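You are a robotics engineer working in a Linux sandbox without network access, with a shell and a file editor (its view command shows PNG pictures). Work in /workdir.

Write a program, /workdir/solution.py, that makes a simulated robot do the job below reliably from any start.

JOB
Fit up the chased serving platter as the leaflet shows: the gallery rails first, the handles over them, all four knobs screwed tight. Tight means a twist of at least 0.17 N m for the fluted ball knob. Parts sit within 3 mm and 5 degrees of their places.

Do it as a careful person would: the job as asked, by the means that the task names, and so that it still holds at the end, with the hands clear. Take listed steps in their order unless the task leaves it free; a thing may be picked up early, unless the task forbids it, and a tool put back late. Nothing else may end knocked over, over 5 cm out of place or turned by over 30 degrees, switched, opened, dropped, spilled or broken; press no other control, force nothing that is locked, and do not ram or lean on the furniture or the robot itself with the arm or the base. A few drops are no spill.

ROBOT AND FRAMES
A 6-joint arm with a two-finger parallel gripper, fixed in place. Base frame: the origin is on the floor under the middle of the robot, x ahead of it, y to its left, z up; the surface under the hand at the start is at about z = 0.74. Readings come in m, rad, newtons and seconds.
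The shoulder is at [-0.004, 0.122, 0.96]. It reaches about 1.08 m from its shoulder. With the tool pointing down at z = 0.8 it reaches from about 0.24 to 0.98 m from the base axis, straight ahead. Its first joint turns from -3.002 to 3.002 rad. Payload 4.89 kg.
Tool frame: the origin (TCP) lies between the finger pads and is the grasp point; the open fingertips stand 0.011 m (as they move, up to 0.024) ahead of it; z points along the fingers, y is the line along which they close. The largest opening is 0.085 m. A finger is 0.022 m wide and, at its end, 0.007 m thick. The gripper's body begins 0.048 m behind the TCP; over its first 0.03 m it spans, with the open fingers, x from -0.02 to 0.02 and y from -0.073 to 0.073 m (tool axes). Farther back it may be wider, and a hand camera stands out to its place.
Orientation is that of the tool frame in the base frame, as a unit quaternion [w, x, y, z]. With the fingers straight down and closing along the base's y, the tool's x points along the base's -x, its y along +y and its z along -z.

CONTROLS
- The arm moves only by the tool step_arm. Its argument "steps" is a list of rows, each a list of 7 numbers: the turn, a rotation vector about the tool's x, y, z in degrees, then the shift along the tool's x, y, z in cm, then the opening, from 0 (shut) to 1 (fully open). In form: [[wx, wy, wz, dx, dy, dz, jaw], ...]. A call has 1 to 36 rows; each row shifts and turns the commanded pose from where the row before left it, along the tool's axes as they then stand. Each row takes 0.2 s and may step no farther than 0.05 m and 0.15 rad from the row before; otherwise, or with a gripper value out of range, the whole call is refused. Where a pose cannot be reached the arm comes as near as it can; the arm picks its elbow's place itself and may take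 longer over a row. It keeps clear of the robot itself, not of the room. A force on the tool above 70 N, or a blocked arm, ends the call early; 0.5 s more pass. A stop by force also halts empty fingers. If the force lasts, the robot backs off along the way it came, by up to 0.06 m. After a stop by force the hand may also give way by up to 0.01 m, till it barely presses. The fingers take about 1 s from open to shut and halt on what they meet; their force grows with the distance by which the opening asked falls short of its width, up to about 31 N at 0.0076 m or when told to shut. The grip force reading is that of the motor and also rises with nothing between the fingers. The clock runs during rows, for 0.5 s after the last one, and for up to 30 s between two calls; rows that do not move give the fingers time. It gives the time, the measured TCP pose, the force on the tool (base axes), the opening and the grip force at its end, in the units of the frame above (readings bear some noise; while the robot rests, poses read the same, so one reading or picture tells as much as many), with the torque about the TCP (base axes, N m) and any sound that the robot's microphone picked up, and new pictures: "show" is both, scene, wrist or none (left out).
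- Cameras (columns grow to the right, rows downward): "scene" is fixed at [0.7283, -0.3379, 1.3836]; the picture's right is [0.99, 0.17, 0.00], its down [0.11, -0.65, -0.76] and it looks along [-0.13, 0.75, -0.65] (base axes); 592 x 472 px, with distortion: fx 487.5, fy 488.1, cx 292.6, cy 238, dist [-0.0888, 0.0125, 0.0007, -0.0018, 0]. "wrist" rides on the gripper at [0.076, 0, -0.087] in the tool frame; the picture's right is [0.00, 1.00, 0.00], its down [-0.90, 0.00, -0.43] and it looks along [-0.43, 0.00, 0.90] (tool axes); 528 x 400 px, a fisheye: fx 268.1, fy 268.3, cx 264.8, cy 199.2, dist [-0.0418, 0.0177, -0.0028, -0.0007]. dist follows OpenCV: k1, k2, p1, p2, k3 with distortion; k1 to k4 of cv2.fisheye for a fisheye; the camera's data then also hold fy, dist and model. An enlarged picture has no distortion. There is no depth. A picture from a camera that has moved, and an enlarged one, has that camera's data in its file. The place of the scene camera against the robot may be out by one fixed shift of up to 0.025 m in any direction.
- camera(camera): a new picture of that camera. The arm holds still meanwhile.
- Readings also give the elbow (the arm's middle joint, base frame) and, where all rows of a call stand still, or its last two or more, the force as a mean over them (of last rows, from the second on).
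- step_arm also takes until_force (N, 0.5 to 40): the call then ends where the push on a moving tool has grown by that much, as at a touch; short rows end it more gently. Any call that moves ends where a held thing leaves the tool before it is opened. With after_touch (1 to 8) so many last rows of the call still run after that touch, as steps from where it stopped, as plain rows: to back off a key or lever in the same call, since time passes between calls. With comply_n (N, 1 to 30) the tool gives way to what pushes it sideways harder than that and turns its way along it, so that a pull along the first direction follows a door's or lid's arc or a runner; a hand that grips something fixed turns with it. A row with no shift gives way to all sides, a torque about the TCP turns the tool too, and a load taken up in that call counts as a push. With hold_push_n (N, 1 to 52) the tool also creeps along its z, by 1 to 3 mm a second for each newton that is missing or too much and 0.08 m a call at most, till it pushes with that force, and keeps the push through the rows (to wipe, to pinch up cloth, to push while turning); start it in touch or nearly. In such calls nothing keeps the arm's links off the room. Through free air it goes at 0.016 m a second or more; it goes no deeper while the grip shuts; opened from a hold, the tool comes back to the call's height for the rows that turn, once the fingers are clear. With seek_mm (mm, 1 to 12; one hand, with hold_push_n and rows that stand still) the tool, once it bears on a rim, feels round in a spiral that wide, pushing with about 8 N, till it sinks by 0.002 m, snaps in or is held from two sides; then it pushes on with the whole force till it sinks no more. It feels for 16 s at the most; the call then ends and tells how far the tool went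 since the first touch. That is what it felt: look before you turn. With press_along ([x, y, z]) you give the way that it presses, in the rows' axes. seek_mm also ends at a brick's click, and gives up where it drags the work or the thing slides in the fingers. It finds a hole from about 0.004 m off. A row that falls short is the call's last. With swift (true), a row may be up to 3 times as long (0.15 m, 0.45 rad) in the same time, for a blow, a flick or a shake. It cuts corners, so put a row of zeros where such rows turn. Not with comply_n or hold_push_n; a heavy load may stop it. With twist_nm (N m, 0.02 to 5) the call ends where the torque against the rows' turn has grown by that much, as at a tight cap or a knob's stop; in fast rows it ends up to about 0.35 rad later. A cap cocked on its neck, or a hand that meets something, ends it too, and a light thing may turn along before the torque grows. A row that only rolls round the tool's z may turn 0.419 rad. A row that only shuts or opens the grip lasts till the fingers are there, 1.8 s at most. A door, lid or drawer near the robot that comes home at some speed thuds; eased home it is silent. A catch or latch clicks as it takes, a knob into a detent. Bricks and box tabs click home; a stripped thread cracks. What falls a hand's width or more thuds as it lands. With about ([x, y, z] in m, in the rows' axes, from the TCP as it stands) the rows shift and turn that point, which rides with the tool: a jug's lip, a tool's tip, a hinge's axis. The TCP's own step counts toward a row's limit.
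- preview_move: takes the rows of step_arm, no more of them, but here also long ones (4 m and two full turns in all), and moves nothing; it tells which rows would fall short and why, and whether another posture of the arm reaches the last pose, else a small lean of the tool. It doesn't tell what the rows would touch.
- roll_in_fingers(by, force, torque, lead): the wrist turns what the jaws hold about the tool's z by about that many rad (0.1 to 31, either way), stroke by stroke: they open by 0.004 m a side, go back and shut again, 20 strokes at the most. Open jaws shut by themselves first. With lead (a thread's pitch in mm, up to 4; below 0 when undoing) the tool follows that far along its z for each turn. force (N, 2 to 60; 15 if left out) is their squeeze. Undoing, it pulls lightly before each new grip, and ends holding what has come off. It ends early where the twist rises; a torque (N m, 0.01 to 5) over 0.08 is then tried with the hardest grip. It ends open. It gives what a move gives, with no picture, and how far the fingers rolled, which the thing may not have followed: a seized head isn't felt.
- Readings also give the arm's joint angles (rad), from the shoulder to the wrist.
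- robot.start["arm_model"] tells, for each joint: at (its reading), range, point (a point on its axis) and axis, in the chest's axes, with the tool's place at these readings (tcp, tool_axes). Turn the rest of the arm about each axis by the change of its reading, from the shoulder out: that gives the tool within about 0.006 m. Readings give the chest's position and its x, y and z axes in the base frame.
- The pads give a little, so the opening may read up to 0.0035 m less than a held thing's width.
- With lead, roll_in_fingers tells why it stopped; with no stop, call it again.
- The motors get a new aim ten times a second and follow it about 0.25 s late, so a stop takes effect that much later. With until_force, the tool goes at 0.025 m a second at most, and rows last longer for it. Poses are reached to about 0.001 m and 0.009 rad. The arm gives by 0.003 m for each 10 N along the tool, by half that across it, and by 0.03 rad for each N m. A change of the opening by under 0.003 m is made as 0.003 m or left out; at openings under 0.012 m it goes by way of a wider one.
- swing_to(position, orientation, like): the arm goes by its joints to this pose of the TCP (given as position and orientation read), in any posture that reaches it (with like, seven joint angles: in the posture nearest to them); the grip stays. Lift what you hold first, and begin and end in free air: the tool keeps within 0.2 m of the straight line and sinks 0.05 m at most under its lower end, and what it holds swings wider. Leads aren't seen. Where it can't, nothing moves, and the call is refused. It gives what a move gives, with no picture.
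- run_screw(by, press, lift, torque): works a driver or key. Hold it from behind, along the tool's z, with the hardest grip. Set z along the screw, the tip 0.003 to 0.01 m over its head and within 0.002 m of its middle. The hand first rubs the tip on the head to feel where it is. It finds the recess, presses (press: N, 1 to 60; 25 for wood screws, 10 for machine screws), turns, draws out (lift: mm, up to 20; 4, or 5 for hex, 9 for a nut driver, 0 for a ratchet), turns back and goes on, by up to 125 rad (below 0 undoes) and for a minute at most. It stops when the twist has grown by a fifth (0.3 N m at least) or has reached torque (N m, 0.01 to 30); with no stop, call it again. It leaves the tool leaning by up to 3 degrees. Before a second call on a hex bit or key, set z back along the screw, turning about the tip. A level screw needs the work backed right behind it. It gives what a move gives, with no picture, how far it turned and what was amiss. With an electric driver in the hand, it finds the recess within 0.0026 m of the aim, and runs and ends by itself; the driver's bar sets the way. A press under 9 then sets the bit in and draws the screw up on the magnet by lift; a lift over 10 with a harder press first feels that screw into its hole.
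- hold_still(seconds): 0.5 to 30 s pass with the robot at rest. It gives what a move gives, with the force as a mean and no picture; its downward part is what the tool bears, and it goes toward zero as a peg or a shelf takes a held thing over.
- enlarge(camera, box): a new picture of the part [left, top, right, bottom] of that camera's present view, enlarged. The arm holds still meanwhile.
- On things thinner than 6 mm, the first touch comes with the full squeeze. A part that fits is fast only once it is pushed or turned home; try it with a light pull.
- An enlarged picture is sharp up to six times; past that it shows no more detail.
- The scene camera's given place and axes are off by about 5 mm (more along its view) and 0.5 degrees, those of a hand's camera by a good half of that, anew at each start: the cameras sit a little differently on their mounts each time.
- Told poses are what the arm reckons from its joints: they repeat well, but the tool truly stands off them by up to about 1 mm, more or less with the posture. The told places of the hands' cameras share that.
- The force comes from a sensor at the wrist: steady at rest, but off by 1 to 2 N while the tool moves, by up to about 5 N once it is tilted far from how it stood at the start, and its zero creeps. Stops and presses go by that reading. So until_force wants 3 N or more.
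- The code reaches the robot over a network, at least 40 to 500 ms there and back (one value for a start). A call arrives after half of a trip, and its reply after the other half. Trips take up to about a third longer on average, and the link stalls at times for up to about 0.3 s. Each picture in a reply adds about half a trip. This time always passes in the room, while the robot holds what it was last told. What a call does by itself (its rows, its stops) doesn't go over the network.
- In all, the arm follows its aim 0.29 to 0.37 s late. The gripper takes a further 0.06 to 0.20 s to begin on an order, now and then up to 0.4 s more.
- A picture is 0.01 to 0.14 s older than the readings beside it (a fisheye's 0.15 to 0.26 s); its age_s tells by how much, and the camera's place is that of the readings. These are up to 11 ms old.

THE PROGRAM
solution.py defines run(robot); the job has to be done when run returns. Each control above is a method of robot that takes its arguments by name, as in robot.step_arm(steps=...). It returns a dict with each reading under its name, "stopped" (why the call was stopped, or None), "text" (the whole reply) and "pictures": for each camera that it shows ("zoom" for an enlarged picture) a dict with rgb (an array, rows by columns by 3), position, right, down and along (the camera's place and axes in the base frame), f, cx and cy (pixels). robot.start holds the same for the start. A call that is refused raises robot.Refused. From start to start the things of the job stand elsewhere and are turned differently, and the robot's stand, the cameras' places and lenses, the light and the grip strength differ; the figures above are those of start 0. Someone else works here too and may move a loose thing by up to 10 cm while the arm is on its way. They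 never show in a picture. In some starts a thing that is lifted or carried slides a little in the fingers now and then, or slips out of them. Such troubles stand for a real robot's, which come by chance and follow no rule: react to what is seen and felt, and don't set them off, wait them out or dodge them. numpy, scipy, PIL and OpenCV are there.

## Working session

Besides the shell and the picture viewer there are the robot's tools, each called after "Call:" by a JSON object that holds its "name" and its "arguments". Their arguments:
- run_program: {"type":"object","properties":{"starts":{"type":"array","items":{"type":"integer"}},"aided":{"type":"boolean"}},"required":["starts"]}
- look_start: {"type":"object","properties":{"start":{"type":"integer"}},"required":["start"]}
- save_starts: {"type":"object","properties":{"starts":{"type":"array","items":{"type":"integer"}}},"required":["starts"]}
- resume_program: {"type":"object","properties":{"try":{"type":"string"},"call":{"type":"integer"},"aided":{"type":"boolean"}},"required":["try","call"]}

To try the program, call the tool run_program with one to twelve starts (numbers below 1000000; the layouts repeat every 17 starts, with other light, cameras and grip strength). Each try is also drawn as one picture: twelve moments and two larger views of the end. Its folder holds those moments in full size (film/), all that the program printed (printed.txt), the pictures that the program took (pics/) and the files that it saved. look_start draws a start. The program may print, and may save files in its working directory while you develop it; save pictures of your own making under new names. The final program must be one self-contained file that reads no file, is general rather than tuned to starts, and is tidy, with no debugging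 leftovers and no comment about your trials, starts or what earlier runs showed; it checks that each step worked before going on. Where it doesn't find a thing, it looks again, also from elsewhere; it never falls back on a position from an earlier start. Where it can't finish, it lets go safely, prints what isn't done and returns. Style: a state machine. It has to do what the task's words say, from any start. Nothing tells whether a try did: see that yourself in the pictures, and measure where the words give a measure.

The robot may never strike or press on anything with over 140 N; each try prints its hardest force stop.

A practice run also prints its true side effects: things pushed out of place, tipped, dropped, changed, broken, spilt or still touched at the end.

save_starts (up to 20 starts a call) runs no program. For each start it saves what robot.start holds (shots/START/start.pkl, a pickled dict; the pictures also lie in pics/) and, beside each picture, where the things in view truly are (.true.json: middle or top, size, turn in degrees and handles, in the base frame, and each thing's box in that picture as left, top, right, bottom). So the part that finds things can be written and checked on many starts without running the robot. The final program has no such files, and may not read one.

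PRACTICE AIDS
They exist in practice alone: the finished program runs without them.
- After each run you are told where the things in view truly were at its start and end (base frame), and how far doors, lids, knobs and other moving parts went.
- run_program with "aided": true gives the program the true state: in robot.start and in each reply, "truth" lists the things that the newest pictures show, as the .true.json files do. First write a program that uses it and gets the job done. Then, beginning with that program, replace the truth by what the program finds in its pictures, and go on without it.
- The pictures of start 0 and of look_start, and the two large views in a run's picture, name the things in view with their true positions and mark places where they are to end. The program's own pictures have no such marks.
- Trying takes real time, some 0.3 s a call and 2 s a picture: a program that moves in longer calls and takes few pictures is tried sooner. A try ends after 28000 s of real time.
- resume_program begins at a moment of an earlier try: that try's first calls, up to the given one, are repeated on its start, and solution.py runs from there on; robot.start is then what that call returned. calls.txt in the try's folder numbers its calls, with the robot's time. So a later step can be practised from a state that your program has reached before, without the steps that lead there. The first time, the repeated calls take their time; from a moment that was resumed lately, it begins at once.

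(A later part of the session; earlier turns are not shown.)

Call:
{"name": "run_program", "arguments": {"starts": [400,401,402,403,404,405,406,407,408,409,410,411]}}

```text
start 400: the program ran to its end; ended at 1553 s after 460 calls; force stops 0; side effects: none; picture: runs/024_start400/film.png
truly, at the start (base frame, m): chased serving platter middle [0.611, 0.495, 0.775], turned -47.0 degrees; pierced gallery rail middle [0.408, 0.583, 0.759], turned 49.0 degrees; arched scroll handle middle [0.41, 0.676, 0.775], turned 126.0 degrees; pierced gallery rail middle [0.73, 0.339, 0.759], turned 43.0 degrees; arched scroll handle middle [0.776, 0.185, 0.775], turned 26.0 degrees; fluted ball knob middle [0.427, 0.809, 0.762], turned -102.0 degrees; fluted ball knob middle [0.412, 0.754, 0.762], turned -47.0 degrees; fluted ball knob middle [0.664, 0.206, 0.762], turned 131.0 degrees; fluted ball knob middle [0.764, 0.317, 0.762], turned 69.0 degrees; green felt board middle [0.597, 0.482, 0.745], turned -47.0 degrees
truly, at the end (base frame, m): chased serving platter middle [0.609, 0.496, 0.775], turned -47.0 degrees; pierced gallery rail middle [0.556, 0.448, 0.773], turned -47.0 degrees; arched scroll handle middle [0.693, 0.407, 0.807], turned 133.0 degrees; pierced gallery rail middle [0.661, 0.546, 0.773], turned -47.0 degrees; arched scroll handle middle [0.525, 0.585, 0.807], turned 133.0 degrees; fluted ball knob middle [0.745, 0.457, 0.801], turned -164.0 degrees; fluted ball knob middle [0.64, 0.358, 0.801], turned -98.0 degrees; fluted ball knob middle [0.578, 0.635, 0.801], turned 150.0 degrees; fluted ball knob middle [0.473, 0.536, 0.801], turned 68.0 degrees; green felt board middle [0.597, 0.482, 0.745], turned -47.0 degrees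; leaflet middle [0.775, 0.722, 0.873], turned -46.0 degrees
The platter is fitted up.

start 401: the program ran to its end; ended at 1885 s after 584 calls; force stops 0; side effects: none; picture: runs/024_start401/film.png
truly, at the start (base frame, m): chased serving platter middle [0.646, 0.389, 0.77], turned 50.0 degrees; pierced gallery rail middle [0.384, 0.286, 0.749], turned -39.0 degrees; arched scroll handle middle [0.356, 0.564, 0.775], turned -43.0 degrees; pierced gallery rail middle [0.703, 0.265, 0.759], turned 47.0 degrees; arched scroll handle middle [0.735, 0.208, 0.775], turned -43.0 degrees; fluted ball knob middle [0.232, 0.602, 0.762], turned -34.0 degrees; fluted ball knob middle [0.514, 0.51, 0.762], turned -85.0 degrees; fluted ball knob middle [0.729, 0.047, 0.762], turned 88.0 degrees; fluted ball knob middle [0.669, 0.102, 0.762], turned 100.0 degrees; green felt board middle [0.545, 0.386, 0.745], turned -43.0 degrees
truly, at the end (base frame, m): chased serving platter middle [0.646, 0.39, 0.77], turned 50.0 degrees; pierced gallery rail middle [0.702, 0.345, 0.768], turned 50.0 degrees; arched scroll handle middle [0.569, 0.297, 0.807], turned -129.0 degrees; pierced gallery rail middle [0.591, 0.436, 0.768], turned 50.0 degrees; arched scroll handle middle [0.725, 0.485, 0.797], turned -129.0 degrees; fluted ball knob middle [0.78, 0.439, 0.791], turned -80.0 degrees; fluted ball knob middle [0.625, 0.251, 0.801], turned -113.0 degrees; fluted ball knob middle [0.669, 0.531, 0.791], turned 104.0 degrees; fluted ball knob middle [0.514, 0.343, 0.801], turned 115.0 degrees; green felt board middle [0.545, 0.385, 0.745], turned -43.0 degrees
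The platter is fitted up.

start 402: the program ran to its end; ended at 1556 s after 488 calls; force stops 0; side effects: none; picture: runs/024_start402/film.png
truly, at the start (base frame, m): chased serving platter middle [0.661, 0.513, 0.775], turned -48.0 degrees; pierced gallery rail middle [0.516, 0.645, 0.759], turned 42.0 degrees; arched scroll handle middle [0.445, 0.689, 0.775], turned -48.0 degrees; pierced gallery rail middle [0.777, 0.355, 0.759], turned 42.0 degrees; arched scroll handle middle [0.777, 0.293, 0.775], turned 138.0 degrees; fluted ball knob middle [0.463, 0.526, 0.762], turned 142.0 degrees; fluted ball knob middle [0.457, 0.829, 0.762], turned -35.0 degrees; fluted ball knob middle [0.883, 0.353, 0.762], turned 91.0 degrees; fluted ball knob middle [0.825, 0.512, 0.762], turned 114.0 degrees; green felt board middle [0.646, 0.5, 0.745], turned -48.0 degrees
truly, at the end (base frame, m): chased serving platter middle [0.657, 0.513, 0.775], turned -48.0 degrees; pierced gallery rail middle [0.602, 0.465, 0.773], turned -48.0 degrees; arched scroll handle middle [0.738, 0.422, 0.807], turned -48.0 degrees; pierced gallery rail middle [0.71, 0.561, 0.773], turned 132.0 degrees; arched scroll handle middle [0.575, 0.604, 0.807], turned 132.0 degrees; fluted ball knob middle [0.521, 0.556, 0.801], turned 118.0 degrees; fluted ball knob middle [0.792, 0.47, 0.801], turned -96.0 degrees; fluted ball knob middle [0.684, 0.374, 0.801], turned 83.0 degrees; fluted ball knob middle [0.629, 0.652, 0.801], turned 137.0 degrees; green felt board middle [0.646, 0.5, 0.745], turned -48.0 degrees
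The platter is fitted up.

start 403: the program ran to its end; ended at 1715 s after 492 calls; force stops 0; side effects: none; picture: runs/024_start403/film.png
truly, at the start (base frame, m): chased serving platter middle [0.612, 0.515, 0.775], turned -23.0 degrees; pierced gallery rail middle [0.42, 0.598, 0.759], turned 45.0 degrees; arched scroll handle middle [0.344, 0.61, 0.775], turned 149.0 degrees; pierced gallery rail middle [0.546, 0.272, 0.759], turned -65.0 degrees; arched scroll handle middle [0.862, 0.348, 0.775], turned 104.0 degrees; fluted ball knob middle [0.433, 0.774, 0.762], turned -125.0 degrees; fluted ball knob middle [0.38, 0.483, 0.762], turned -126.0 degrees; fluted ball knob middle [0.797, 0.208, 0.762], turned -128.0 degrees; fluted ball knob middle [0.865, 0.211, 0.754], turned -70.0 degrees; green felt board middle [0.558, 0.46, 0.745], turned -45.0 degrees
truly, at the end (base frame, m): chased serving platter middle [0.612, 0.514, 0.775], turned -23.0 degrees; pierced gallery rail middle [0.584, 0.448, 0.773], turned -24.0 degrees; arched scroll handle middle [0.723, 0.466, 0.807], turned 157.0 degrees; pierced gallery rail middle [0.641, 0.58, 0.773], turned -23.0 degrees; arched scroll handle middle [0.5, 0.563, 0.807], turned 157.0 degrees; fluted ball knob middle [0.752, 0.532, 0.801], turned -172.0 degrees; fluted ball knob middle [0.695, 0.4, 0.801], turned -155.0 degrees; fluted ball knob middle [0.471, 0.497, 0.801], turned -101.0 degrees; fluted ball knob middle [0.528, 0.629, 0.801], turned 37.0 degrees; green felt board middle [0.558, 0.46, 0.745], turned -45.0 degrees
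The platter is fitted up.

start 404: the program ran to its end; ended at 1747 s after 579 calls; force stops 0; side effects: none; picture: runs/024_start404/film.png
truly, at the start (base frame, m): chased serving platter middle [0.583, 0.377, 0.775], turned 113.0 degrees; pierced gallery rail middle [0.341, 0.482, 0.759], turned 47.0 degrees; arched scroll handle middle [0.294, 0.526, 0.775], turned -43.0 degrees; pierced gallery rail middle [0.371, 0.268, 0.759], turned 121.0 degrees; arched scroll handle middle [0.577, 0.086, 0.775], turned -159.0 degrees; fluted ball knob middle [0.145, 0.488, 0.762], turned 70.0 degrees; fluted ball knob middle [0.278, 0.641, 0.762], turned -52.0 degrees; fluted ball knob middle [0.861, 0.103, 0.752], turned 40.0 degrees; fluted ball knob middle [0.72, 0.026, 0.752], turned 76.0 degrees; green felt board middle [0.483, 0.348, 0.745], turned -43.0 degrees
truly, at the end (base frame, m): chased serving platter middle [0.579, 0.372, 0.775], turned 111.0 degrees; pierced gallery rail middle [0.512, 0.346, 0.773], turned 111.0 degrees; arched scroll handle middle [0.623, 0.259, 0.807], turned -69.0 degrees; pierced gallery rail middle [0.645, 0.398, 0.773], turned -69.0 degrees; arched scroll handle middle [0.534, 0.486, 0.807], turned -68.0 degrees; fluted ball knob middle [0.556, 0.233, 0.801], turned 12.0 degrees; fluted ball knob middle [0.467, 0.46, 0.801], turned -95.0 degrees; fluted ball knob middle [0.602, 0.512, 0.801], turned 133.0 degrees; fluted ball knob middle [0.69, 0.285, 0.801], turned 170.0 degrees; green felt board middle [0.483, 0.348, 0.745], turned -43.0 degrees
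The platter is fitted up.

start 405: the program ran to its end; ended at 2593 s after 1051 calls; force stops 0; side effects: st nut1 on the floor; picture: runs/024_start405/film.png
truly, at the start (base frame, m): chased serving platter middle [0.599, 0.513, 0.775], turned -134.0 degrees; pierced gallery rail middle [0.502, 0.657, 0.759], turned 45.0 degrees; arched scroll handle middle [0.325, 0.702, 0.775], turned 177.0 degrees; pierced gallery rail middle [0.518, 0.33, 0.759], turned 125.0 degrees; arched scroll handle middle [0.873, 0.31, 0.775], turned -55.0 degrees; fluted ball knob middle [0.426, 0.805, 0.762], turned -157.0 degrees; fluted ball knob middle [0.378, 0.517, 0.762], turned -19.0 degrees; fluted ball knob middle [0.621, 0.357, 0.762], turned -178.0 degrees; fluted ball knob middle [0.827, 0.183, 0.752], turned 113.0 degrees; green felt board middle [0.574, 0.487, 0.745], turned -48.0 degrees
truly, at the end (base frame, m): chased serving platter middle [0.601, 0.512, 0.775], turned -132.0 degrees; pierced gallery rail middle [0.654, 0.464, 0.773], turned 48.0 degrees; arched scroll handle middle [0.519, 0.422, 0.807], turned 48.0 degrees; pierced gallery rail middle [0.548, 0.56, 0.773], turned -132.0 degrees; arched scroll handle middle [0.683, 0.602, 0.807], turned -132.0 degrees; fluted ball knob middle [0.466, 0.47, 0.801], turned 169.0 degrees; fluted ball knob middle [0.402, 0.028, 0.012], turned 78.0 degrees; fluted ball knob middle [0.63, 0.65, 0.801], turned -121.0 degrees; fluted ball knob middle [0.573, 0.373, 0.801], turned -144.0 degrees; green felt board middle [0.574, 0.487, 0.745], turned -48.0 degrees
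Not fitted: 1 x knob
Last trouble: a part slipped out of the fingers

start 406: the program ran to its end; ended at 1697 s after 514 calls; force stops 0; side effects: none; picture: runs/024_start406/film.png
truly, at the start (base frame, m): chased serving platter middle [0.664, 0.306, 0.775], turned -24.0 degrees; pierced gallery rail middle [0.481, 0.394, 0.759], turned 42.0 degrees; arched scroll handle middle [0.363, 0.469, 0.775], turned 43.0 degrees; pierced gallery rail middle [0.726, 0.095, 0.759], turned 42.0 degrees; arched scroll handle middle [0.747, -0.072, 0.775], turned 51.0 degrees; fluted ball knob middle [0.471, 0.552, 0.762], turned -67.0 degrees; fluted ball knob middle [0.423, 0.252, 0.762], turned -65.0 degrees; fluted ball knob middle [0.621, 0.05, 0.762], turned -45.0 degrees; fluted ball knob middle [0.981, -0.01, 0.752], turned 83.0 degrees; green felt board middle [0.611, 0.248, 0.745], turned -48.0 degrees
truly, at the end (base frame, m): chased serving platter middle [0.661, 0.306, 0.775], turned -24.0 degrees; pierced gallery rail middle [0.631, 0.24, 0.773], turned -24.0 degrees; arched scroll handle middle [0.772, 0.256, 0.807], turned -24.0 degrees; pierced gallery rail middle [0.691, 0.371, 0.773], turned -24.0 degrees; arched scroll handle middle [0.549, 0.356, 0.807], turned 156.0 degrees; fluted ball knob middle [0.743, 0.19, 0.801], turned -117.0 degrees; fluted ball knob middle [0.579, 0.421, 0.801], turned -70.0 degrees; fluted ball knob middle [0.52, 0.29, 0.801], turned -37.0 degrees; fluted ball knob middle [0.802, 0.322, 0.801], turned -135.0 degrees; green felt board middle [0.611, 0.248, 0.745], turned -48.0 degrees
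The platter is fitted up.

start 407: the program ran to its end; ended at 1730 s after 532 calls; force stops 0; side effects: none; picture: runs/024_start407/film.png
truly, at the start (base frame, m): chased serving platter middle [0.632, 0.519, 0.775], turned 77.0 degrees; pierced gallery rail middle [0.473, 0.6, 0.759], turned 47.0 degrees; arched scroll handle middle [0.393, 0.677, 0.775], turned 114.0 degrees; pierced gallery rail middle [0.834, 0.392, 0.759], turned -134.0 degrees; arched scroll handle middle [0.795, 0.296, 0.775], turned -43.0 degrees; fluted ball knob middle [0.32, 0.576, 0.762], turned -20.0 degrees; fluted ball knob middle [0.429, 0.812, 0.762], turned -159.0 degrees; fluted ball knob middle [0.925, 0.281, 0.762], turned -6.0 degrees; fluted ball knob middle [0.784, 0.151, 0.762], turned -138.0 degrees
truly, at the end (base frame, m): chased serving platter middle [0.632, 0.519, 0.775], turned 77.0 degrees; pierced gallery rail middle [0.562, 0.536, 0.773], turned 77.0 degrees; arched scroll handle middle [0.605, 0.4, 0.807], turned 77.0 degrees; pierced gallery rail middle [0.702, 0.503, 0.773], turned -103.0 degrees; arched scroll handle middle [0.66, 0.638, 0.807], turned -103.0 degrees; fluted ball knob middle [0.534, 0.416, 0.801], turned -75.0 degrees; fluted ball knob middle [0.729, 0.622, 0.801], turned 164.0 degrees; fluted ball knob middle [0.589, 0.654, 0.801], turned 2.0 degrees; fluted ball knob middle [0.675, 0.384, 0.801], turned -136.0 degrees; green felt board middle [0.605, 0.474, 0.745], turned -43.0 degrees
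The platter is fitted up.

start 408: the program ran to its end; ended at 1864 s after 510 calls; force stops 0; side effects: none; picture: runs/024_start408/film.png
truly, at the start (base frame, m): chased serving platter middle [0.643, 0.383, 0.77], turned 36.0 degrees; pierced gallery rail middle [0.506, 0.436, 0.759], turned 43.0 degrees; arched scroll handle middle [0.462, 0.483, 0.775], turned -47.0 degrees; pierced gallery rail middle [0.63, 0.09, 0.759], turned 135.0 degrees; arched scroll handle middle [0.864, 0.148, 0.775], turned -27.0 degrees; fluted ball knob middle [0.289, 0.574, 0.752], turned 3.0 degrees; fluted ball knob middle [0.441, 0.609, 0.762], turned 59.0 degrees; fluted ball knob middle [0.769, 0.182, 0.762], turned -48.0 degrees; fluted ball knob middle [0.736, 0.113, 0.762], turned -36.0 degrees
truly, at the end (base frame, m): chased serving platter middle [0.644, 0.38, 0.77], turned 36.0 degrees; pierced gallery rail middle [0.686, 0.321, 0.768], turned -144.0 degrees; arched scroll handle middle [0.546, 0.31, 0.807], turned -144.0 degrees; pierced gallery rail middle [0.602, 0.438, 0.768], turned -144.0 degrees; arched scroll handle middle [0.744, 0.452, 0.797], turned -144.0 degrees; fluted ball knob middle [0.702, 0.51, 0.791], turned -51.0 degrees; fluted ball knob middle [0.588, 0.251, 0.801], turned 14.0 degrees; fluted ball knob middle [0.504, 0.368, 0.801], turned -36.0 degrees; fluted ball knob middle [0.786, 0.394, 0.791], turned -36.0 degrees; green felt board middle [0.639, 0.293, 0.745], turned -47.0 degrees
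The platter is fitted up.

start 409: the program ran to its end; ended at 1657 s after 498 calls; force stops 0; side effects: none; picture: runs/024_start409/film.png
truly, at the start (base frame, m): chased serving platter middle [0.628, 0.409, 0.77], turned -145.0 degrees; pierced gallery rail middle [0.45, 0.481, 0.759], turned 43.0 degrees; arched scroll handle middle [0.405, 0.528, 0.775], turned -47.0 degrees; pierced gallery rail middle [0.7, 0.178, 0.759], turned -146.0 degrees; arched scroll handle middle [0.79, -0.006, 0.765], turned -46.0 degrees; fluted ball knob middle [0.373, 0.653, 0.762], turned -175.0 degrees; fluted ball knob middle [0.378, 0.353, 0.762], turned -150.0 degrees; fluted ball knob middle [0.845, 0.277, 0.762], turned 66.0 degrees; fluted ball knob middle [0.593, 0.156, 0.762], turned 126.0 degrees; green felt board middle [0.583, 0.338, 0.745], turned -47.0 degrees
truly, at the end (base frame, m): chased serving platter middle [0.628, 0.408, 0.77], turned -144.0 degrees; pierced gallery rail middle [0.586, 0.466, 0.768], turned 36.0 degrees; arched scroll handle middle [0.728, 0.479, 0.797], turned -144.0 degrees; pierced gallery rail middle [0.67, 0.349, 0.768], turned -145.0 degrees; arched scroll handle middle [0.53, 0.337, 0.807], turned -144.0 degrees; fluted ball knob middle [0.571, 0.279, 0.801], turned 124.0 degrees; fluted ball knob middle [0.77, 0.421, 0.791], turned -155.0 degrees; fluted ball knob middle [0.686, 0.538, 0.791], turned 71.0 degrees; fluted ball knob middle [0.487, 0.396, 0.801], turned 142.0 degrees; green felt board middle [0.583, 0.338, 0.745], turned -47.0 degrees
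The platter is fitted up.

start 410: the program ran to its end; ended at 1775 s after 514 calls; force stops 0; side effects: none; picture: runs/024_start410/film.png
truly, at the start (base frame, m): chased serving platter middle [0.682, 0.321, 0.77], turned -147.0 degrees; pierced gallery rail middle [0.511, 0.399, 0.759], turned 47.0 degrees; arched scroll handle middle [0.399, 0.471, 0.775], turned -49.0 degrees; pierced gallery rail middle [0.575, 0.147, 0.759], turned -41.0 degrees; arched scroll handle middle [0.953, 0.014, 0.774], turned 47.0 degrees; fluted ball knob middle [0.304, 0.401, 0.762], turned -113.0 degrees; fluted ball knob middle [0.404, 0.645, 0.752], turned -130.0 degrees; fluted ball knob middle [1.006, 0.091, 0.762], turned 71.0 degrees; fluted ball knob middle [0.959, 0.104, 0.762], turned 54.0 degrees; green felt board middle [0.654, 0.266, 0.745], turned -43.0 degrees
truly, at the end (base frame, m): chased serving platter middle [0.681, 0.321, 0.77], turned -147.0 degrees; pierced gallery rail middle [0.642, 0.381, 0.768], turned 33.0 degrees; arched scroll handle middle [0.581, 0.255, 0.807], turned -147.0 degrees; pierced gallery rail middle [0.721, 0.26, 0.768], turned 33.0 degrees; arched scroll handle middle [0.784, 0.388, 0.797], turned 33.0 degrees; fluted ball knob middle [0.619, 0.194, 0.801], turned -165.0 degrees; fluted ball knob middle [0.745, 0.448, 0.791], turned 132.0 degrees; fluted ball knob middle [0.823, 0.328, 0.791], turned 122.0 degrees; fluted ball knob middle [0.541, 0.315, 0.801], turned 59.0 degrees; green felt board middle [0.653, 0.266, 0.745], turned -43.0 degrees
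The platter is fitted up.

start 411: the program ran to its end; ended at 1713 s after 488 calls; force stops 0; side effects: none; picture: runs/024_start411/film.png
truly, at the start (base frame, m): chased serving platter middle [0.674, 0.364, 0.775], turned -47.0 degrees; pierced gallery rail middle [0.526, 0.492, 0.759], turned 43.0 degrees; arched scroll handle middle [0.481, 0.539, 0.775], turned -47.0 degrees; pierced gallery rail middle [0.768, 0.106, 0.759], turned -163.0 degrees; arched scroll handle middle [0.6, 0.212, 0.775], turned 74.0 degrees; fluted ball knob middle [0.303, 0.617, 0.752], turned 39.0 degrees; fluted ball knob middle [0.419, 0.625, 0.762], turned 53.0 degrees; fluted ball knob middle [0.817, -0.008, 0.762], turned 23.0 degrees; fluted ball knob middle [0.858, 0.052, 0.762], turned -103.0 degrees
truly, at the end (base frame, m): chased serving platter middle [0.671, 0.363, 0.775], turned -47.0 degrees; pierced gallery rail middle [0.724, 0.412, 0.773], turned -47.0 degrees; arched scroll handle middle [0.589, 0.453, 0.807], turned -47.0 degrees; pierced gallery rail middle [0.618, 0.314, 0.773], turned 133.0 degrees; arched scroll handle middle [0.754, 0.274, 0.807], turned 133.0 degrees; fluted ball knob middle [0.641, 0.502, 0.801], turned -66.0 degrees; fluted ball knob middle [0.536, 0.404, 0.801], turned 21.0 degrees; fluted ball knob middle [0.807, 0.322, 0.801], turned 48.0 degrees; fluted ball knob middle [0.701, 0.225, 0.801], turned -107.0 degrees; green felt board middle [0.659, 0.35, 0.745], turned -47.0 degrees
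The platter is fitted up.
```

```bash
cd /workdir; ls runs/024_start405 runs/024_start405/film; head -3 runs/024_start405/calls.txt; awk '{print $1,$2,$4}' runs/024_start405/calls.txt | awk '{ if ($3!=p) {printf "%s%s@%s(%s)", (NR>1?"x" n " ":""), substr($3,1,4), $1, $2; n=0; p=$3} n++ } END {print "x" n}' | tr ' ' '\n' | grep -n roll | tr '\n' ' ' | cut -c1-900; ls runs/024_start405/pics | sed -n '1,6p'; ls runs/024_start405/pics | wc -l
```

```text
runs/024_start405:
calls.txt
film
film.png
pics
printed.txt
solution.py

runs/024_start405/film:
00_0s.png
01_75s.png
02_130s.png
03_183s.png
04_286s.png
05_499s.png
06_839s.png
07_1123s.png
08_1420s.png
09_1698s.png
10_2110s.png
11_2593s.png
1 1.6 s step_arm
2 2.9 s step_arm
3 4.0 s step_arm
104:roll@258(455.3)x1 106:roll@260(499.1)x1 108:roll@262(543.4)x1 110:roll@264(588.0)x1 112:roll@266(632.1)x1 114:roll@268(660.7)x1 210:roll@448(1033.2)x1 212:roll@450(1077.5)x1 214:roll@453(1123.2)x1 216:roll@455(1167.3)x1 218:roll@458(1212.4)x1 220:roll@460(1242.2)x1 294:roll@599(1516.9)x1 296:roll@601(1561.2)x1 298:roll@605(1608.0)x1 300:roll@608(1653.5)x1 302:roll@610(1698.3)x1 304:roll@612(1727.1)x1 
000_scene.json
000_scene.png
000_wrist.json
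000_wrist.png
006_zoom.json
006_zoom.png
908
```

View /workdir/runs/024_start405/film.png

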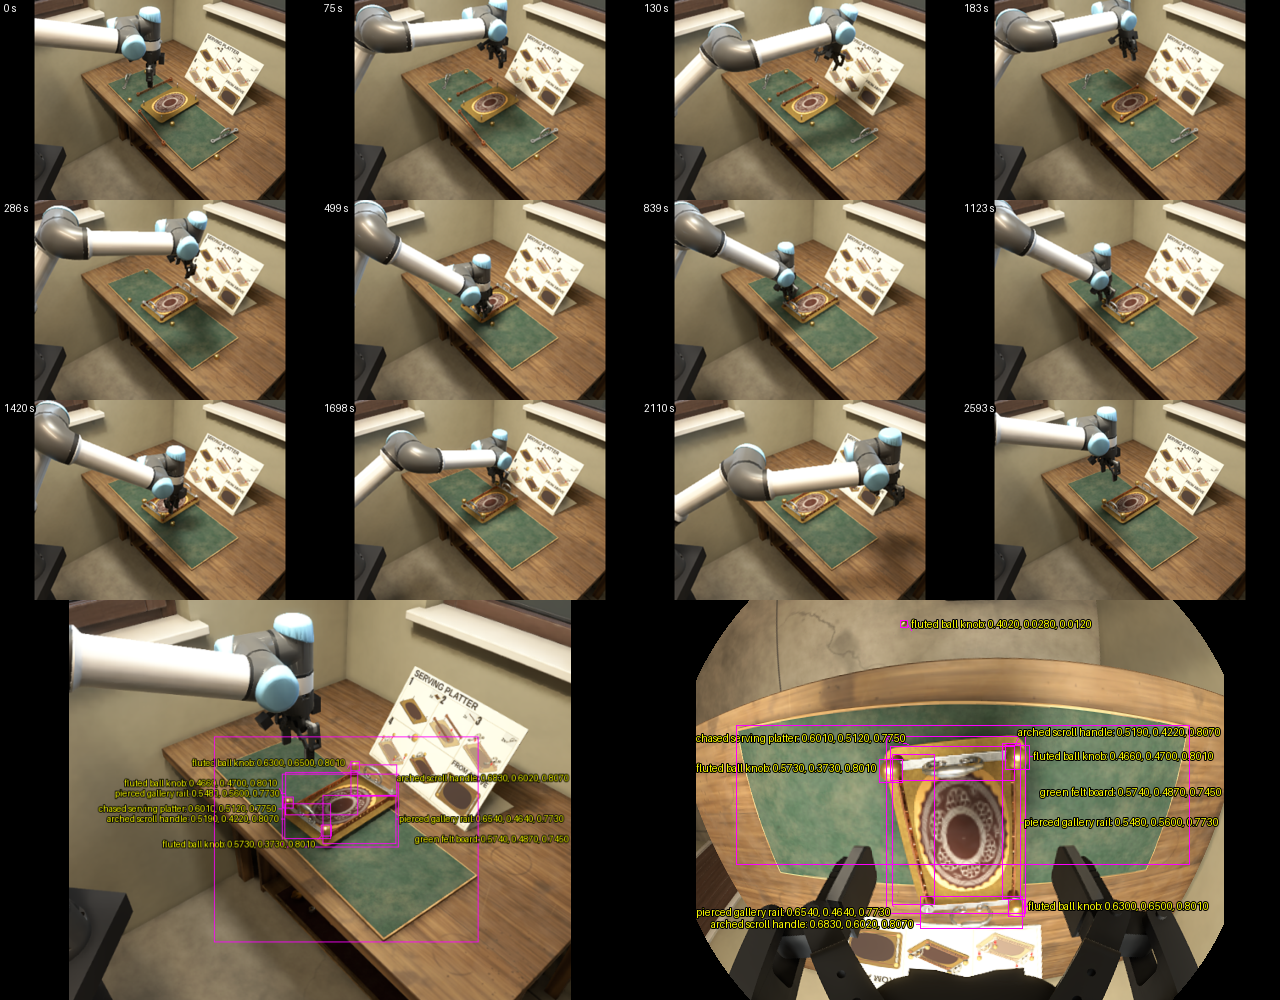

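```bash
cd /workdir; ls; cmp solution.py tmp/solution_024.py && echo same; ls -d */ ; ls runs 2>/dev/null | tail -20
```

```text
build.py
dev.py
exp1.py
exp2.py
exp3.py
exp4.py
exp5.py
exp6.py
head0.py
head1.py
head2.py
load.py
mont.py
pics
rec.py
replay.py
runs
shots
show.py
sm.sh
sm2.sh
solution.py
src
start0
t1.py
t10.py
t11.py
t12.py
t13.py
t14.py
t15.py
t16.py
t17.py
t18.py
t19.py
t2.py
t20.py
t21.py
t22.py
t23.py
t24.py
t25.py
t26.py
t27.py
t28.py
t29.py
t3.py
t30.py
t31.py
t32.py
t33.py
t34.py
t35.py
t36.py
t4.py
t5.py
t6.py
t7.py
t8.py
t9.py
tail_survey.py
tmp
tr.sh
vis0.py
same
pics/
runs/
shots/
src/
start0/
tmp/
021_start316
022_start300
022_start301
022_start311
022_start313
022_start314
022_start315
023_start300
024_start400
024_start401
024_start402
024_start403
024_start404
024_start405
024_start406
024_start407
024_start408
024_start409
024_start410
024_start411
```

```bash
cd /workdir; cat src/70_job.py
```

```text
# ---------------------------------------------------------------- the job

TIGHT = 0.25                    # N m with which the knobs are pulled up
TIGHT_ENOUGH = 0.19             # N m that will do where the fingers slip before that
PITCH = 0.00125                 # how far a knob travels in one turn
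KNOB_HEADROOM = 0.03            # at this height over the felt a knob passes over the loose ones
PATIENCE = 14                   # how often a state may be entered for one seat


class State(Enum):
    BEGIN = auto()
    SURVEY = auto()
    INSPECT = auto()
    CHOOSE = auto()
    LOCATE = auto()
    ROLL_OVER = auto()
    GRASP = auto()
    PUT_DOWN = auto()
    ALIGN = auto()
    SLIP_ON = auto()
    START_THREAD = auto()
    SCREW = auto()
    UNSCREW = auto()
    RECOVER = auto()
    FINISH = auto()


class Job:
    """The state machine. Each state is the method of its name, and gives the next state."""

    def __init__(self, robot):
        self.robot, self.arm = robot, Arm(robot)
        self.bench = self.inspector = self.platter = None
        self.seats = ([Seat(RAIL, (0, 1)), Seat(RAIL, (2, 3)), Seat(HANDLE, (1, 2)), Seat(HANDLE, (3, 0))]
                      + [Seat(KNOB, (k,)) for k in range(4)])
        self.loose = []         # (score, part) of what the last survey showed and has not been taken up yet
        self.bumps = []         # places at which the fingertips may have met something unseen
        self.seat = None        # the seat in work
        self.part = None        # the part for it
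        self.found = False      # whether that part has been seen from close by
        self.origin = None      # the pose of the tool in which it was taken
        self.held = None        # that part's pose in the tool's axes, while it is in the fingers
        self.taken = None       # how it showed there just after the fingers had shut
        self.tight = False      # whether the knob on the seat in work has taken the full twist
        self.stale = True       # whether things may have moved since the last survey
        self.troubles = (Trouble, robot.Refused, ValueError, IndexError)    # the last two come of an unusable picture
        self.trouble = None
        self.visits = Counter()

    def run(self):
        state = State.BEGIN
        while state is not State.FINISH and self.visits[state] < PATIENCE:
            self.visits[state] += 1
            trace("==", state.name, self.arm.reading["clock"], len(self.robot.log))  #dbg
            if self.arm.reading["clock"] > LIMIT: break  #dbg
            try:
                state = getattr(self, state.name.lower())()
            except self.troubles as trouble:
                trace("TROUBLE", trouble, self.arm.pose.p)  #dbg
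                self.trouble, state = trouble, State.RECOVER
        self.finish()

    # ------------------------------------------------------------ helpers

    @property
    def hang(self):
        """How far the fingers, or what they hold, reach below the TCP."""
        return max(FINGERTIP, np.linalg.norm(self.held.p[1:])) if self.held else FINGERTIP

    def holding(self):
        return self.held is not None and self.arm.reading["width"] > 0.5 * self.part.kind.width

    def tops(self):
        """For each stud, the kind of the uppermost part that is fitted on it."""
        tops = dict.fromkeys(range(4))
        tops.update({k: seat.kind for seat in self.seats if seat.filled for k in seat.studs})
        return tops

    def fitted(self):
        return [seat.part(self.platter) for seat in self.seats if seat.filled]

    def obstacles(self):
        """Points on all that is known to stand about, but for the part in work."""
        x, y = np.meshgrid(*(np.linspace(-size / 2, size / 2, 20) for size in PLATE_SIZE))
        plate = np.vstack([np.column_stack([x.ravel(), y.ravel(), 0 * x.ravel()]), *rectangle(PLATE_SIZE, 0.004)])
        points = [self.platter.at(plate - STUD_HEIGHT * UP)]
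        points += [self.platter.at(stroke(tip, tip - STUD_HEIGHT * UP, 5)) for tip in STUDS]
        points += [part.points() for part in self.fitted() + [part for score, part in self.loose if score > 0.5]]
        return np.vstack(points + self.bumps)

    def overhang(self, seat):
        """How far the platter's feet under a seat stand out over the board's edge."""
        feet = self.bench.board.local(self.platter.at(STUDS[list(seat.studs)]))[:, :2]
        return (np.abs(feet) - BOARD_SIZE / 2).max()

    def tool_at_seat(self):
        """The pose of the tool with the held part on its seat, the way round that is easiest for the arm."""
        seat = self.seat.part(self.platter).pose
        yaws = np.arange(24) * np.pi / 12 if self.seat.kind is KNOB else (0, np.pi)
        tools = [seat.nudged([0, 0, 0, 0, 0, yaw]) * self.held.inverse() for yaw in yaws]
        return min(tools, key=lambda tool: abs(self.arm.roll_of(tool)))

    def carry(self, goal):
        """Take the held part to above the goal. A knob would roll away if it fell, so it sets out slowly and low."""
        arm, level = self.arm, self.bench.board.p[2] + KNOB_HEADROOM
        if self.part.kind is KNOB and arm.aim.p[2] < level + self.hang:
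            tall = self.obstacles()
            tall = tall[tall[:, 2] > level - 0.003]
            start, end = (Pose(np.append(tool.p[:2], level + self.hang), arm.aim.R) for tool in (arm.aim, goal))
            way = list(takewhile(lambda tool: self.bench.allows(tool) and clearance(tool, KNOB.width, tall) > 0.02,
                                 [start, *arm.path(start, end, 0.01)]))
            trace("low carry", len(way))  #dbg
            if way:
                arm.drive([way[0], way[-1]], 0.01, until_force=8)
        self.bench.travel(goal, self.hang, bulky=self.part.kind is not KNOB)

    def depth(self):
        """How far the held part's foot is below the studs' tips."""
        return -self.platter.local(self.arm.pose.at(self.held.p))[2]

    def back_off(self):
        """Draw the held part up off the studs, to try again."""
        if self.arm.feel(self.arm.aim.shifted((self.depth() + 0.01) * self.platter.R[:, 2]), 8):
            self.let_go()
            raise Trouble(f"the {self.seat.kind.name} does not come off the studs")
        self.stale = self.seat.kind is KNOB or self.visits[State.ALIGN] % 2 == 0
        return State.PUT_DOWN if self.stale else State.ALIGN

    def feel_for_stud(self, free):
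        """Lower the held knob bit by bit. Its countersink pushes it toward the stud, so go with any sideways push."""
        axis = self.platter.R[:, 2]
        step, drift = -0.004 * axis, 0 * axis
        for _ in range(16):
            push = self.arm.nudge(step) - free
            borne = push @ axis
            across = push - borne * axis
            trace("  feel", 1e3 * self.depth(), push @ self.arm.pose.R)  #dbg
            if not self.holding():
                raise Trouble("the knob slipped")
            if borne > 1 and np.linalg.norm(across) > 0.3 + 0.08 * borne and unit(across) @ drift > -0.3:
                drift = unit(across)
                step = 0.001 * drift
            elif borne < 3.5 and self.depth() < 0.006:
                step = -0.001 * axis
            else:
                return

    def let_go(self, by=0.012):
        """Open the fingers a little and draw them off along their length, as far as the arm can."""
        self.held = None
        self.arm.grip(min(MAX_OPENING, self.arm.reading["width"] + by))
        self.arm.drive([self.arm.aim.nudged([0, 0, -0.03, 0, 0, 0])] * 2, 0.01)

    def leave(self, play):
        """Leave the held part on the felt. A leaning hand slides away level, so that the part can settle."""
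        arm = self.arm
        self.part, self.held = Part(self.part.kind, arm.pose * self.held), None
        arm.grip(arm.reading["width"] + play)
        arm.move(arm.aim.shifted(0.001 * UP - 0.012 * arm.aim.R[:, 2] * [1, 1, 0]), step=0.002)
        self.let_go(0.003)
        return State.SURVEY if self.stale else State.LOCATE

    def clear_view(self):
        """Lift the empty hand and open it wide, so that the camera sees between the fingers."""
        self.arm.move(self.bench.above(self.arm.aim))
        self.arm.grip(MAX_OPENING)

    def reach_round_knob(self, offset):
        """Bring the open fingers down round the knob that sits on the seat in work, offset from its place."""
        self.part = self.seat.part(self.platter.shifted(self.platter.R @ offset))
        self.held = Pose(np.array([0, 0, KNOB.hold[1]]), tool_axes(0))
        tool = self.tool_at_seat().shifted(offset[2] * self.platter.R[:, 2])
        self.held, self.arm.opening = None, KNOB.width + 0.011
        self.bench.travel(tool)
        if self.arm.touch(tool, 5):
            raise Trouble("the fingers do not get round the knob")

    # ------------------------------------------------------------ states

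    def begin(self):
        """Find the board, and come in over it at the height at which the hand starts."""
        reading = self.robot.start if self.visits[State.BEGIN] == 1 else self.robot.camera(camera="scene")
        board = find_board(reading["pictures"]["scene"])
        if board is None:
            return State.BEGIN
        self.bench = Bench(self.arm, board)
        self.inspector = Inspector(self.robot, self.arm, self.bench)
        self.arm.move(Pose(board.at([-0.1, 0, self.arm.pose.p[2] - board.p[2]]), self.arm.pose.R))
        return State.SURVEY

    def survey(self):
        """Find the platter and the loose parts, roughly."""
        self.clear_view()
        platter, self.loose = self.inspector.survey()
        trace([(p.kind.name[0], round(s, 2), p.pose.p[:2].round(3).tolist()) for s, p in self.loose])  #dbg
        if platter is None:
            return State.SURVEY
        flipped = self.platter and platter.R[:, 0] @ self.platter.R[:, 0] < 0
        self.platter = platter.nudged([0, 0, 0, 0, 0, np.pi if flipped else 0])
        self.stale = False
        return State.INSPECT

    def inspect(self):
        """Measure the platter, and see whether the seat in work holds its part as it should."""
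        seat, tops = self.seat, self.tops()
        if seat and seat.kind is KNOB:
            del tops[seat.studs[0]]
        elif seat:
            tops.update(dict.fromkeys(seat.studs, seat.kind))
        self.clear_view()
        platter = self.inspector.platter(self.platter, tops, (-0.7, 0.0, 0.7)[self.visits[State.INSPECT] % 3])
        if platter is None:
            return State.SURVEY
        self.platter = platter
        self.bench.make_room(platter.at(np.vstack(rectangle(PLATE_SIZE, 1))))
        offsets = seat and self.inspector.on_seat(seat, platter)
        if offsets is None or np.abs(offsets[:, :2]).max() > 0.0025:
            return State.SURVEY if self.stale else State.CHOOSE
        home = np.abs(offsets[:, 2]).max() < (0.0035 if seat.kind is KNOB else 0.0025)
        if seat.kind is KNOB and not (home and self.tight):
            self.reach_round_knob(offsets[0] * UP)
            return State.UNSCREW if self.tight else State.SCREW
        if not home:
            return State.SURVEY if self.stale else State.CHOOSE
        seat.filled, self.seat, self.tight, self.stale = True, None, False, False
        self.bumps.clear()
        self.visits.clear()
        return State.CHOOSE

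    def choose(self):
        """Take the next empty seat in the leaflet's order, and the likeliest part for it.

        Of like seats, the one that is best borne by the board comes first, so that the platter does not tip.
        Of like parts, one that has fallen over comes last, when there is more room to stand it up.
        """
        empty = [seat for seat in self.seats if not seat.filled]
        if not empty:
            return State.FINISH
        self.seat = self.seat or min((seat for seat in empty if seat.kind is empty[0].kind), key=self.overhang)
        self.loose = [(score, part) for score, part in self.loose
                      if not any(other.kind is part.kind and np.linalg.norm((other.pose.p - part.pose.p)[:2]) < 0.025
                                 for other in self.fitted())]
        ranks = [(score > 0.55 and not part.lying, score, k) for k, (score, part) in enumerate(self.loose)
                 if part.kind is self.seat.kind]
        if not ranks:
            return State.SURVEY
        self.part, self.found = self.loose.pop(max(ranks)[-1])[1], False
        return State.LOCATE

    def locate(self):
        """Measure the part from close by."""
        self.clear_view()
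        self.part = self.inspector.part(self.part)
        if self.part is None:
            return State.SURVEY if self.found else State.CHOOSE
        self.found = True
        self.loose = [(score, part) for score, part in self.loose if not self.part.covers(part)]
        self.bench.make_room(self.part.points())
        return State.ROLL_OVER if self.part.needs_rolling else State.GRASP

    def roll_over(self):
        """Roll a rail that is not on its foot by a quarter turn. Without room for that, it is first taken elsewhere."""
        arm, tools = self.arm, plan_roll(self.bench, self.part, self.obstacles(), 0.002)
        if tools is None:
            return State.GRASP
        arm.opening = RAIL.top + 0.012
        self.bench.travel(tools[0])
        if arm.touch(tools[0], 6) or arm.grip(0.0) < RAIL.top - 0.005:
            self.let_go()
            raise Trouble("the fingers missed the rail's eye")
        held = arm.pose.inverse() * self.part.pose
        trace("pinch", round(self.part.tilt, 1), arm.reading["width"], arm.reading["ft_force"], 1e3 * (arm.pose.p - tools[0].p))  #dbg
        arm.drive([tool.shifted(0.001 * UP) for tool in tools], 0.01, until_force=20)
        trace("rolled", arm.reading["stopped"], arm.reading["width"], arm.reading["ft_force"], 1e3 * (arm.pose.p - tools[-1].p))  #dbg
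        arm.feel(tools[-1].shifted(-0.0015 * UP), 10)
        trace("down", bool(arm.reading["stopped"]), 1e3 * (arm.pose.p - tools[-1].p), arm.reading["ft_force"])  #dbg
        self.held = held
        return self.leave(0.004)

    def grasp(self):
        """Take the part and lift it. A last look tells if it has moved; each third time the fingers find that out."""
        arm, part = self.arm, self.part
        grip = plan_grip(self.bench, part, self.obstacles())
        arm.opening = grip.opening
        self.bench.travel(grip.tool)
        if grip.square and self.visits[State.GRASP] % 3:
            moved = self.inspector.glimpse(part, 0.008)
            if moved is None or np.linalg.norm(moved) > 0.0025:
                return State.LOCATE
        arm.move(drawn_back(grip.tool))
        if arm.touch(grip.tool, 6):
            trace("touched on the way down", 1e3 * grip.tool.local(arm.pose.p), arm.reading["ft_force"])  #dbg
            if grip.tool.local(arm.pose.p)[2] < -0.009:
                self.bumps += [arm.pose.at([0, side * (grip.opening / 2 + 0.004), FINGERTIP]) for side in (-1, 1)]
                self.let_go(0.0)
                return State.SURVEY
            arm.move(arm.aim.nudged([0, 0, -0.0015, 0, 0, 0]))
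        self.origin, held = arm.pose, arm.pose.inverse() * part.pose
        arm.grip(0.0)
        trace("grip", arm.reading["width"], arm.reading["finger_force"], arm.reading["ft_force"], held.p * 1e3, grip.square, round(np.degrees(angle_between(grip.tool.R[:, 2], -UP))))  #dbg
        self.held = held.shifted([0, -held.p[1] if grip.square else 0, 0])
        if not self.holding():
            raise Trouble(f"the fingers missed the {part.kind.name}")
        self.taken = self.inspector.glimpse(Part(part.kind, arm.pose * self.held), 0.006) if grip.square else None
        if arm.feel(arm.aim.shifted(0.02 * UP), np.clip(10 + arm.reading["ft_force"][2], 10, 40)):
            self.let_go()
            raise Trouble(f"the {part.kind.name} does not come up")
        return State.PUT_DOWN if self.taken is None else State.ALIGN

    def put_down(self):
        """Set the held part down on the felt, turned toward upright, to take it up anew. Without room, put it back."""
        arm, kind = self.arm, self.part.kind
        tool = plan_rest(self.bench, kind, self.held, self.obstacles()) or self.origin
        trace("rest", 1e3 * self.bench.board.local(tool.p), tool.R[:, 2], arm.roll_of(tool))  #dbg
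        self.carry(Pose(tool.p, turn(-swing_of(tool.R[:, 2])) @ tool.R))
        self.bench.travel(tool, self.hang)
        arm.touch(tool.shifted(-0.004 * UP), 4)
        trace("down", bool(arm.reading["stopped"]), 1e3 * (arm.pose.p - tool.p), arm.reading["ft_force"])  #dbg
        return self.leave(0.018 if kind is HANDLE else 0.006)

    def align(self):
        """Carry the part over its seat, measure both again, and bring it down to just over the studs."""
        arm, kind = self.arm, self.seat.kind
        tool = self.tool_at_seat()
        near = max(self.seat.studs, key=lambda k: tool.local(self.platter.at(STUDS[k]))[0])
        inward = 0.035 * np.sign(tool.local(self.platter.p)[1])
        studs, asides, spread = {RAIL: ([near, 3 - near], [(0, inward, 0)], BARELY),
                                 HANDLE: (self.seat.studs, [(-0.05, inward, 0)], BARELY),
                                 KNOB: ([near], [(0, -0.05, 0), (0, 0.05, 0)], UNTURNED)}[kind]
        seen = []
        for aside in asides:
            self.carry(Pose(tool.at(aside), tool.R))
            seen += self.inspector.studs_from_here(self.platter, {k: self.tops()[k] for k in studs})
        platter, _, kept = fit_pose(self.platter, STUDS, seen, spread)
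        trace("check", len(kept), [s and round(s.score, 2) for _, s in seen], 1e3 * (platter.p - self.platter.p), np.degrees(rotvec_of(self.platter.R.T @ platter.R)))  #dbg
        self.stale = not kept or not platter.near(self.platter, 0.004, 0.02)
        shows = self.inspector.glimpse(Part(kind, arm.pose * self.held), 0.008)
        if self.stale or shows is None or np.linalg.norm(shows - self.taken) > 0.001:
            return State.PUT_DOWN
        correction = shows * [1, 0, 0]
        self.platter, self.held, self.taken = platter, self.held.shifted(correction), shows - correction
        entry = self.tool_at_seat().shifted((0.005 - kind.seat) * platter.R[:, 2])
        arm.move(self.bench.above(entry, self.hang))
        if arm.touch(entry, 6):
            raise Trouble("something is in the way over the studs")
        arm.settle(entry)
        trace("entry", 1e3 * (arm.pose.p - entry.p), np.degrees(rotvec_of(entry.R.T @ arm.pose.R)), arm.reading["ft_force"])  #dbg
        return State.START_THREAD if kind is KNOB else State.SLIP_ON

    def slip_on(self):
        """Lower a rail or a handle over its two studs."""
        arm, full = self.arm, -self.seat.kind.seat
        for _ in range(5):
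            arm.feel(arm.aim.shifted((self.depth() - full) * self.platter.R[:, 2]), 7, step=0.002)
            trace("slip", bool(arm.reading["stopped"]), 1e3 * (full - self.depth()), arm.reading["ft_force"], arm.reading["moment"])  #dbg
            if not self.holding():
                raise Trouble(f"the {self.seat.kind.name} slipped")
            if self.depth() > full - 0.003:
                break
        if self.depth() < 0.6 * full:
            return self.back_off()
        self.let_go()
        self.stale = True
        return State.INSPECT

    def start_thread(self):
        """Set the knob on its stud and give it a first turn. It is let go only if it then holds against a light pull."""
        arm, axis, entry = self.arm, self.platter.R[:, 2], self.arm.aim
        for x, y in ((0, 0), (1, 0), (-1, 0), (0, 1), (0, -1)):
            arm.settle(entry.nudged([0.0025 * x, 0.0025 * y, 0, 0, 0, 0]))
            free = arm.nudge(0 * axis)
            self.feel_for_stud(free)
            trace("knob on", (x, y), 1e3 * self.depth(), 1e3 * entry.local(arm.pose.p)[:2], 1e3 * self.held.p[:2], 1e3 * self.taken[:2])  #dbg
            if self.depth() > 0.002:
                arm.drive([arm.aim.swung(-2.0 * axis, arm.aim.at(self.held.p)).shifted(-PITCH / 3 * axis)], 1.0, twist_nm=0.15)
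                trace("first turn", 1e3 * self.depth(), arm.reading["stopped"], arm.reading["ft_force"], arm.reading["moment"])  #dbg
            while self.depth() > -0.001:
                pull = (free - arm.nudge(0.001 * axis)) @ axis
                trace("  pull", pull, 1e3 * self.depth())  #dbg
                if pull > 1.4:
                    arm.nudge(-0.001 * axis)
                    self.part = Part(KNOB, arm.pose * self.held)
                    return State.SCREW
            arm.move(arm.aim.shifted(0.004 * axis))
        return self.back_off()

    def screw(self):
        """Turn the knob till it is tight. If that takes more turns than the thread has, the fingers slip and squeeze harder."""
        arm, axis = self.arm, self.platter.R[:, 2]
        self.held, self.stale = None, True
        start, rolled, why = arm.aim, 0.0, ""
        way = self.platter.local(self.part.pose.p)[2] - KNOB.seat
        while not why and rolled < 10 * 2 * np.pi:
            arm.settle(start.shifted(-axis * min(rolled / (2 * np.pi) * PITCH, way - 0.002)))
            more, why = arm.roll(by=7.0, force=15 if rolled < 40 else 30, torque=TIGHT, lead=1000 * PITCH)
            rolled += more
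            trace("roll", round(rolled, 1), arm.reading["strokes"], 1e3 * start.local(arm.pose.p), round(np.degrees(angle_between(arm.pose.R[:, 2], -axis)), 1), round(arm.roll_of(arm.pose), 2), why)  #dbg
        slipped_at = re.search(r"at about ([\d.]+) N m", why)
        self.tight = float(slipped_at[1]) >= TIGHT_ENOUGH if slipped_at else "rose to the torque" in why
        self.let_go(0.003)
        return State.INSPECT

    def unscrew(self):
        """Take off a knob that has gone tight too high up."""
        arm, self.tight = self.arm, False
        for _ in range(4):
            arm.roll(by=-14.0, force=15, torque=2 * TIGHT, lead=-1000 * PITCH)
            trace("undo", arm.reading["fingers rolled"], arm.reading["stopped"], arm.reading["width"], arm.reading["finger_force"])  #dbg
            if arm.reading["width"] < KNOB.width + 0.002:
                arm.grip(0.0)
                self.held = Pose(np.array([0, 0, KNOB.hold[1]]), tool_axes(0))
                self.back_off()
                return State.PUT_DOWN
        raise Trouble("a knob is stuck on its stud")

    def recover(self):
        """After a stop, a slip or a miss: get clear, and start again from what is there."""
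        self.stale = True
        self.arm.drive([self.arm.aim], 1.0)
        if self.holding():
            return State.PUT_DOWN
        self.let_go()
        return State.SURVEY

    def finish(self):
        """Put down what is still held, take the hand away and tell what is not done."""
        for step in (self.free_hand, self.withdraw):
            try:
                step()
            except self.troubles as trouble:
                self.trouble = trouble
        undone = Counter(seat.kind.name for seat in self.seats if not seat.filled)
        if undone:
            print("Not fitted:", ", ".join(f"{count} x {name}" for name, count in undone.items()))
            print("Last trouble:", self.trouble or "something was not found, or did not go on")
        else:
            print("The platter is fitted up.")

    def free_hand(self):
        if self.holding():
            self.put_down()

    def withdraw(self):
        if self.bench:
            self.bench.travel(Pose(self.bench.board.at([-0.1, 0, 0.25]), tool_axes(self.bench.yaw)), self.hang)


def run(robot):
    Job(robot).run()
```

```bash
cd /workdir; ls runs/024_start405; ls runs/024_start405/pics | wc -l; cat runs/024_start405/printed.txt; wc -l runs/024_start405/calls.txt; sed -n 255,300p runs/024_start405/calls.txt | cut -c1-200
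```

```text
calls.txt
film
film.png
pics
printed.txt
solution.py
908
Not fitted: 1 x knob
Last trouble: a part slipped out of the fingers
1051 runs/024_start405/calls.txt
255 413.6 s step_arm
256 415.4 s step_arm
257 416.7 s step_arm
258 455.3 s roll_in_fingers
259 460.2 s step_arm
260 499.1 s roll_in_fingers
261 504.0 s step_arm
262 543.4 s roll_in_fingers
263 548.3 s step_arm
264 588.0 s roll_in_fingers
265 592.9 s step_arm
266 632.1 s roll_in_fingers
267 637.0 s step_arm
268 660.7 s roll_in_fingers
269 662.5 s step_arm
270 664.5 s step_arm
271 665.8 s step_arm
272 667.7 s step_arm
273 670.4 s step_arm
274 670.6 s enlarge
275 670.9 s enlarge
276 671.3 s enlarge
277 671.6 s enlarge
278 674.0 s step_arm
279 674.3 s enlarge
280 674.8 s enlarge
281 675.1 s enlarge
282 675.5 s enlarge
283 677.6 s step_arm
284 678.8 s step_arm
285 681.7 s step_arm
286 682.0 s enlarge
287 684.0 s step_arm
288 684.2 s enlarge
289 686.2 s step_arm
290 686.5 s enlarge
291 690.7 s step_arm
292 691.0 s enlarge
293 692.6 s step_arm
294 695.9 s step_arm
295 697.6 s step_arm
296 697.9 s enlarge
297 700.1 s step_arm
298 702.5 s step_arm
299 704.5 s step_arm
300 705.6 s step_arm
```

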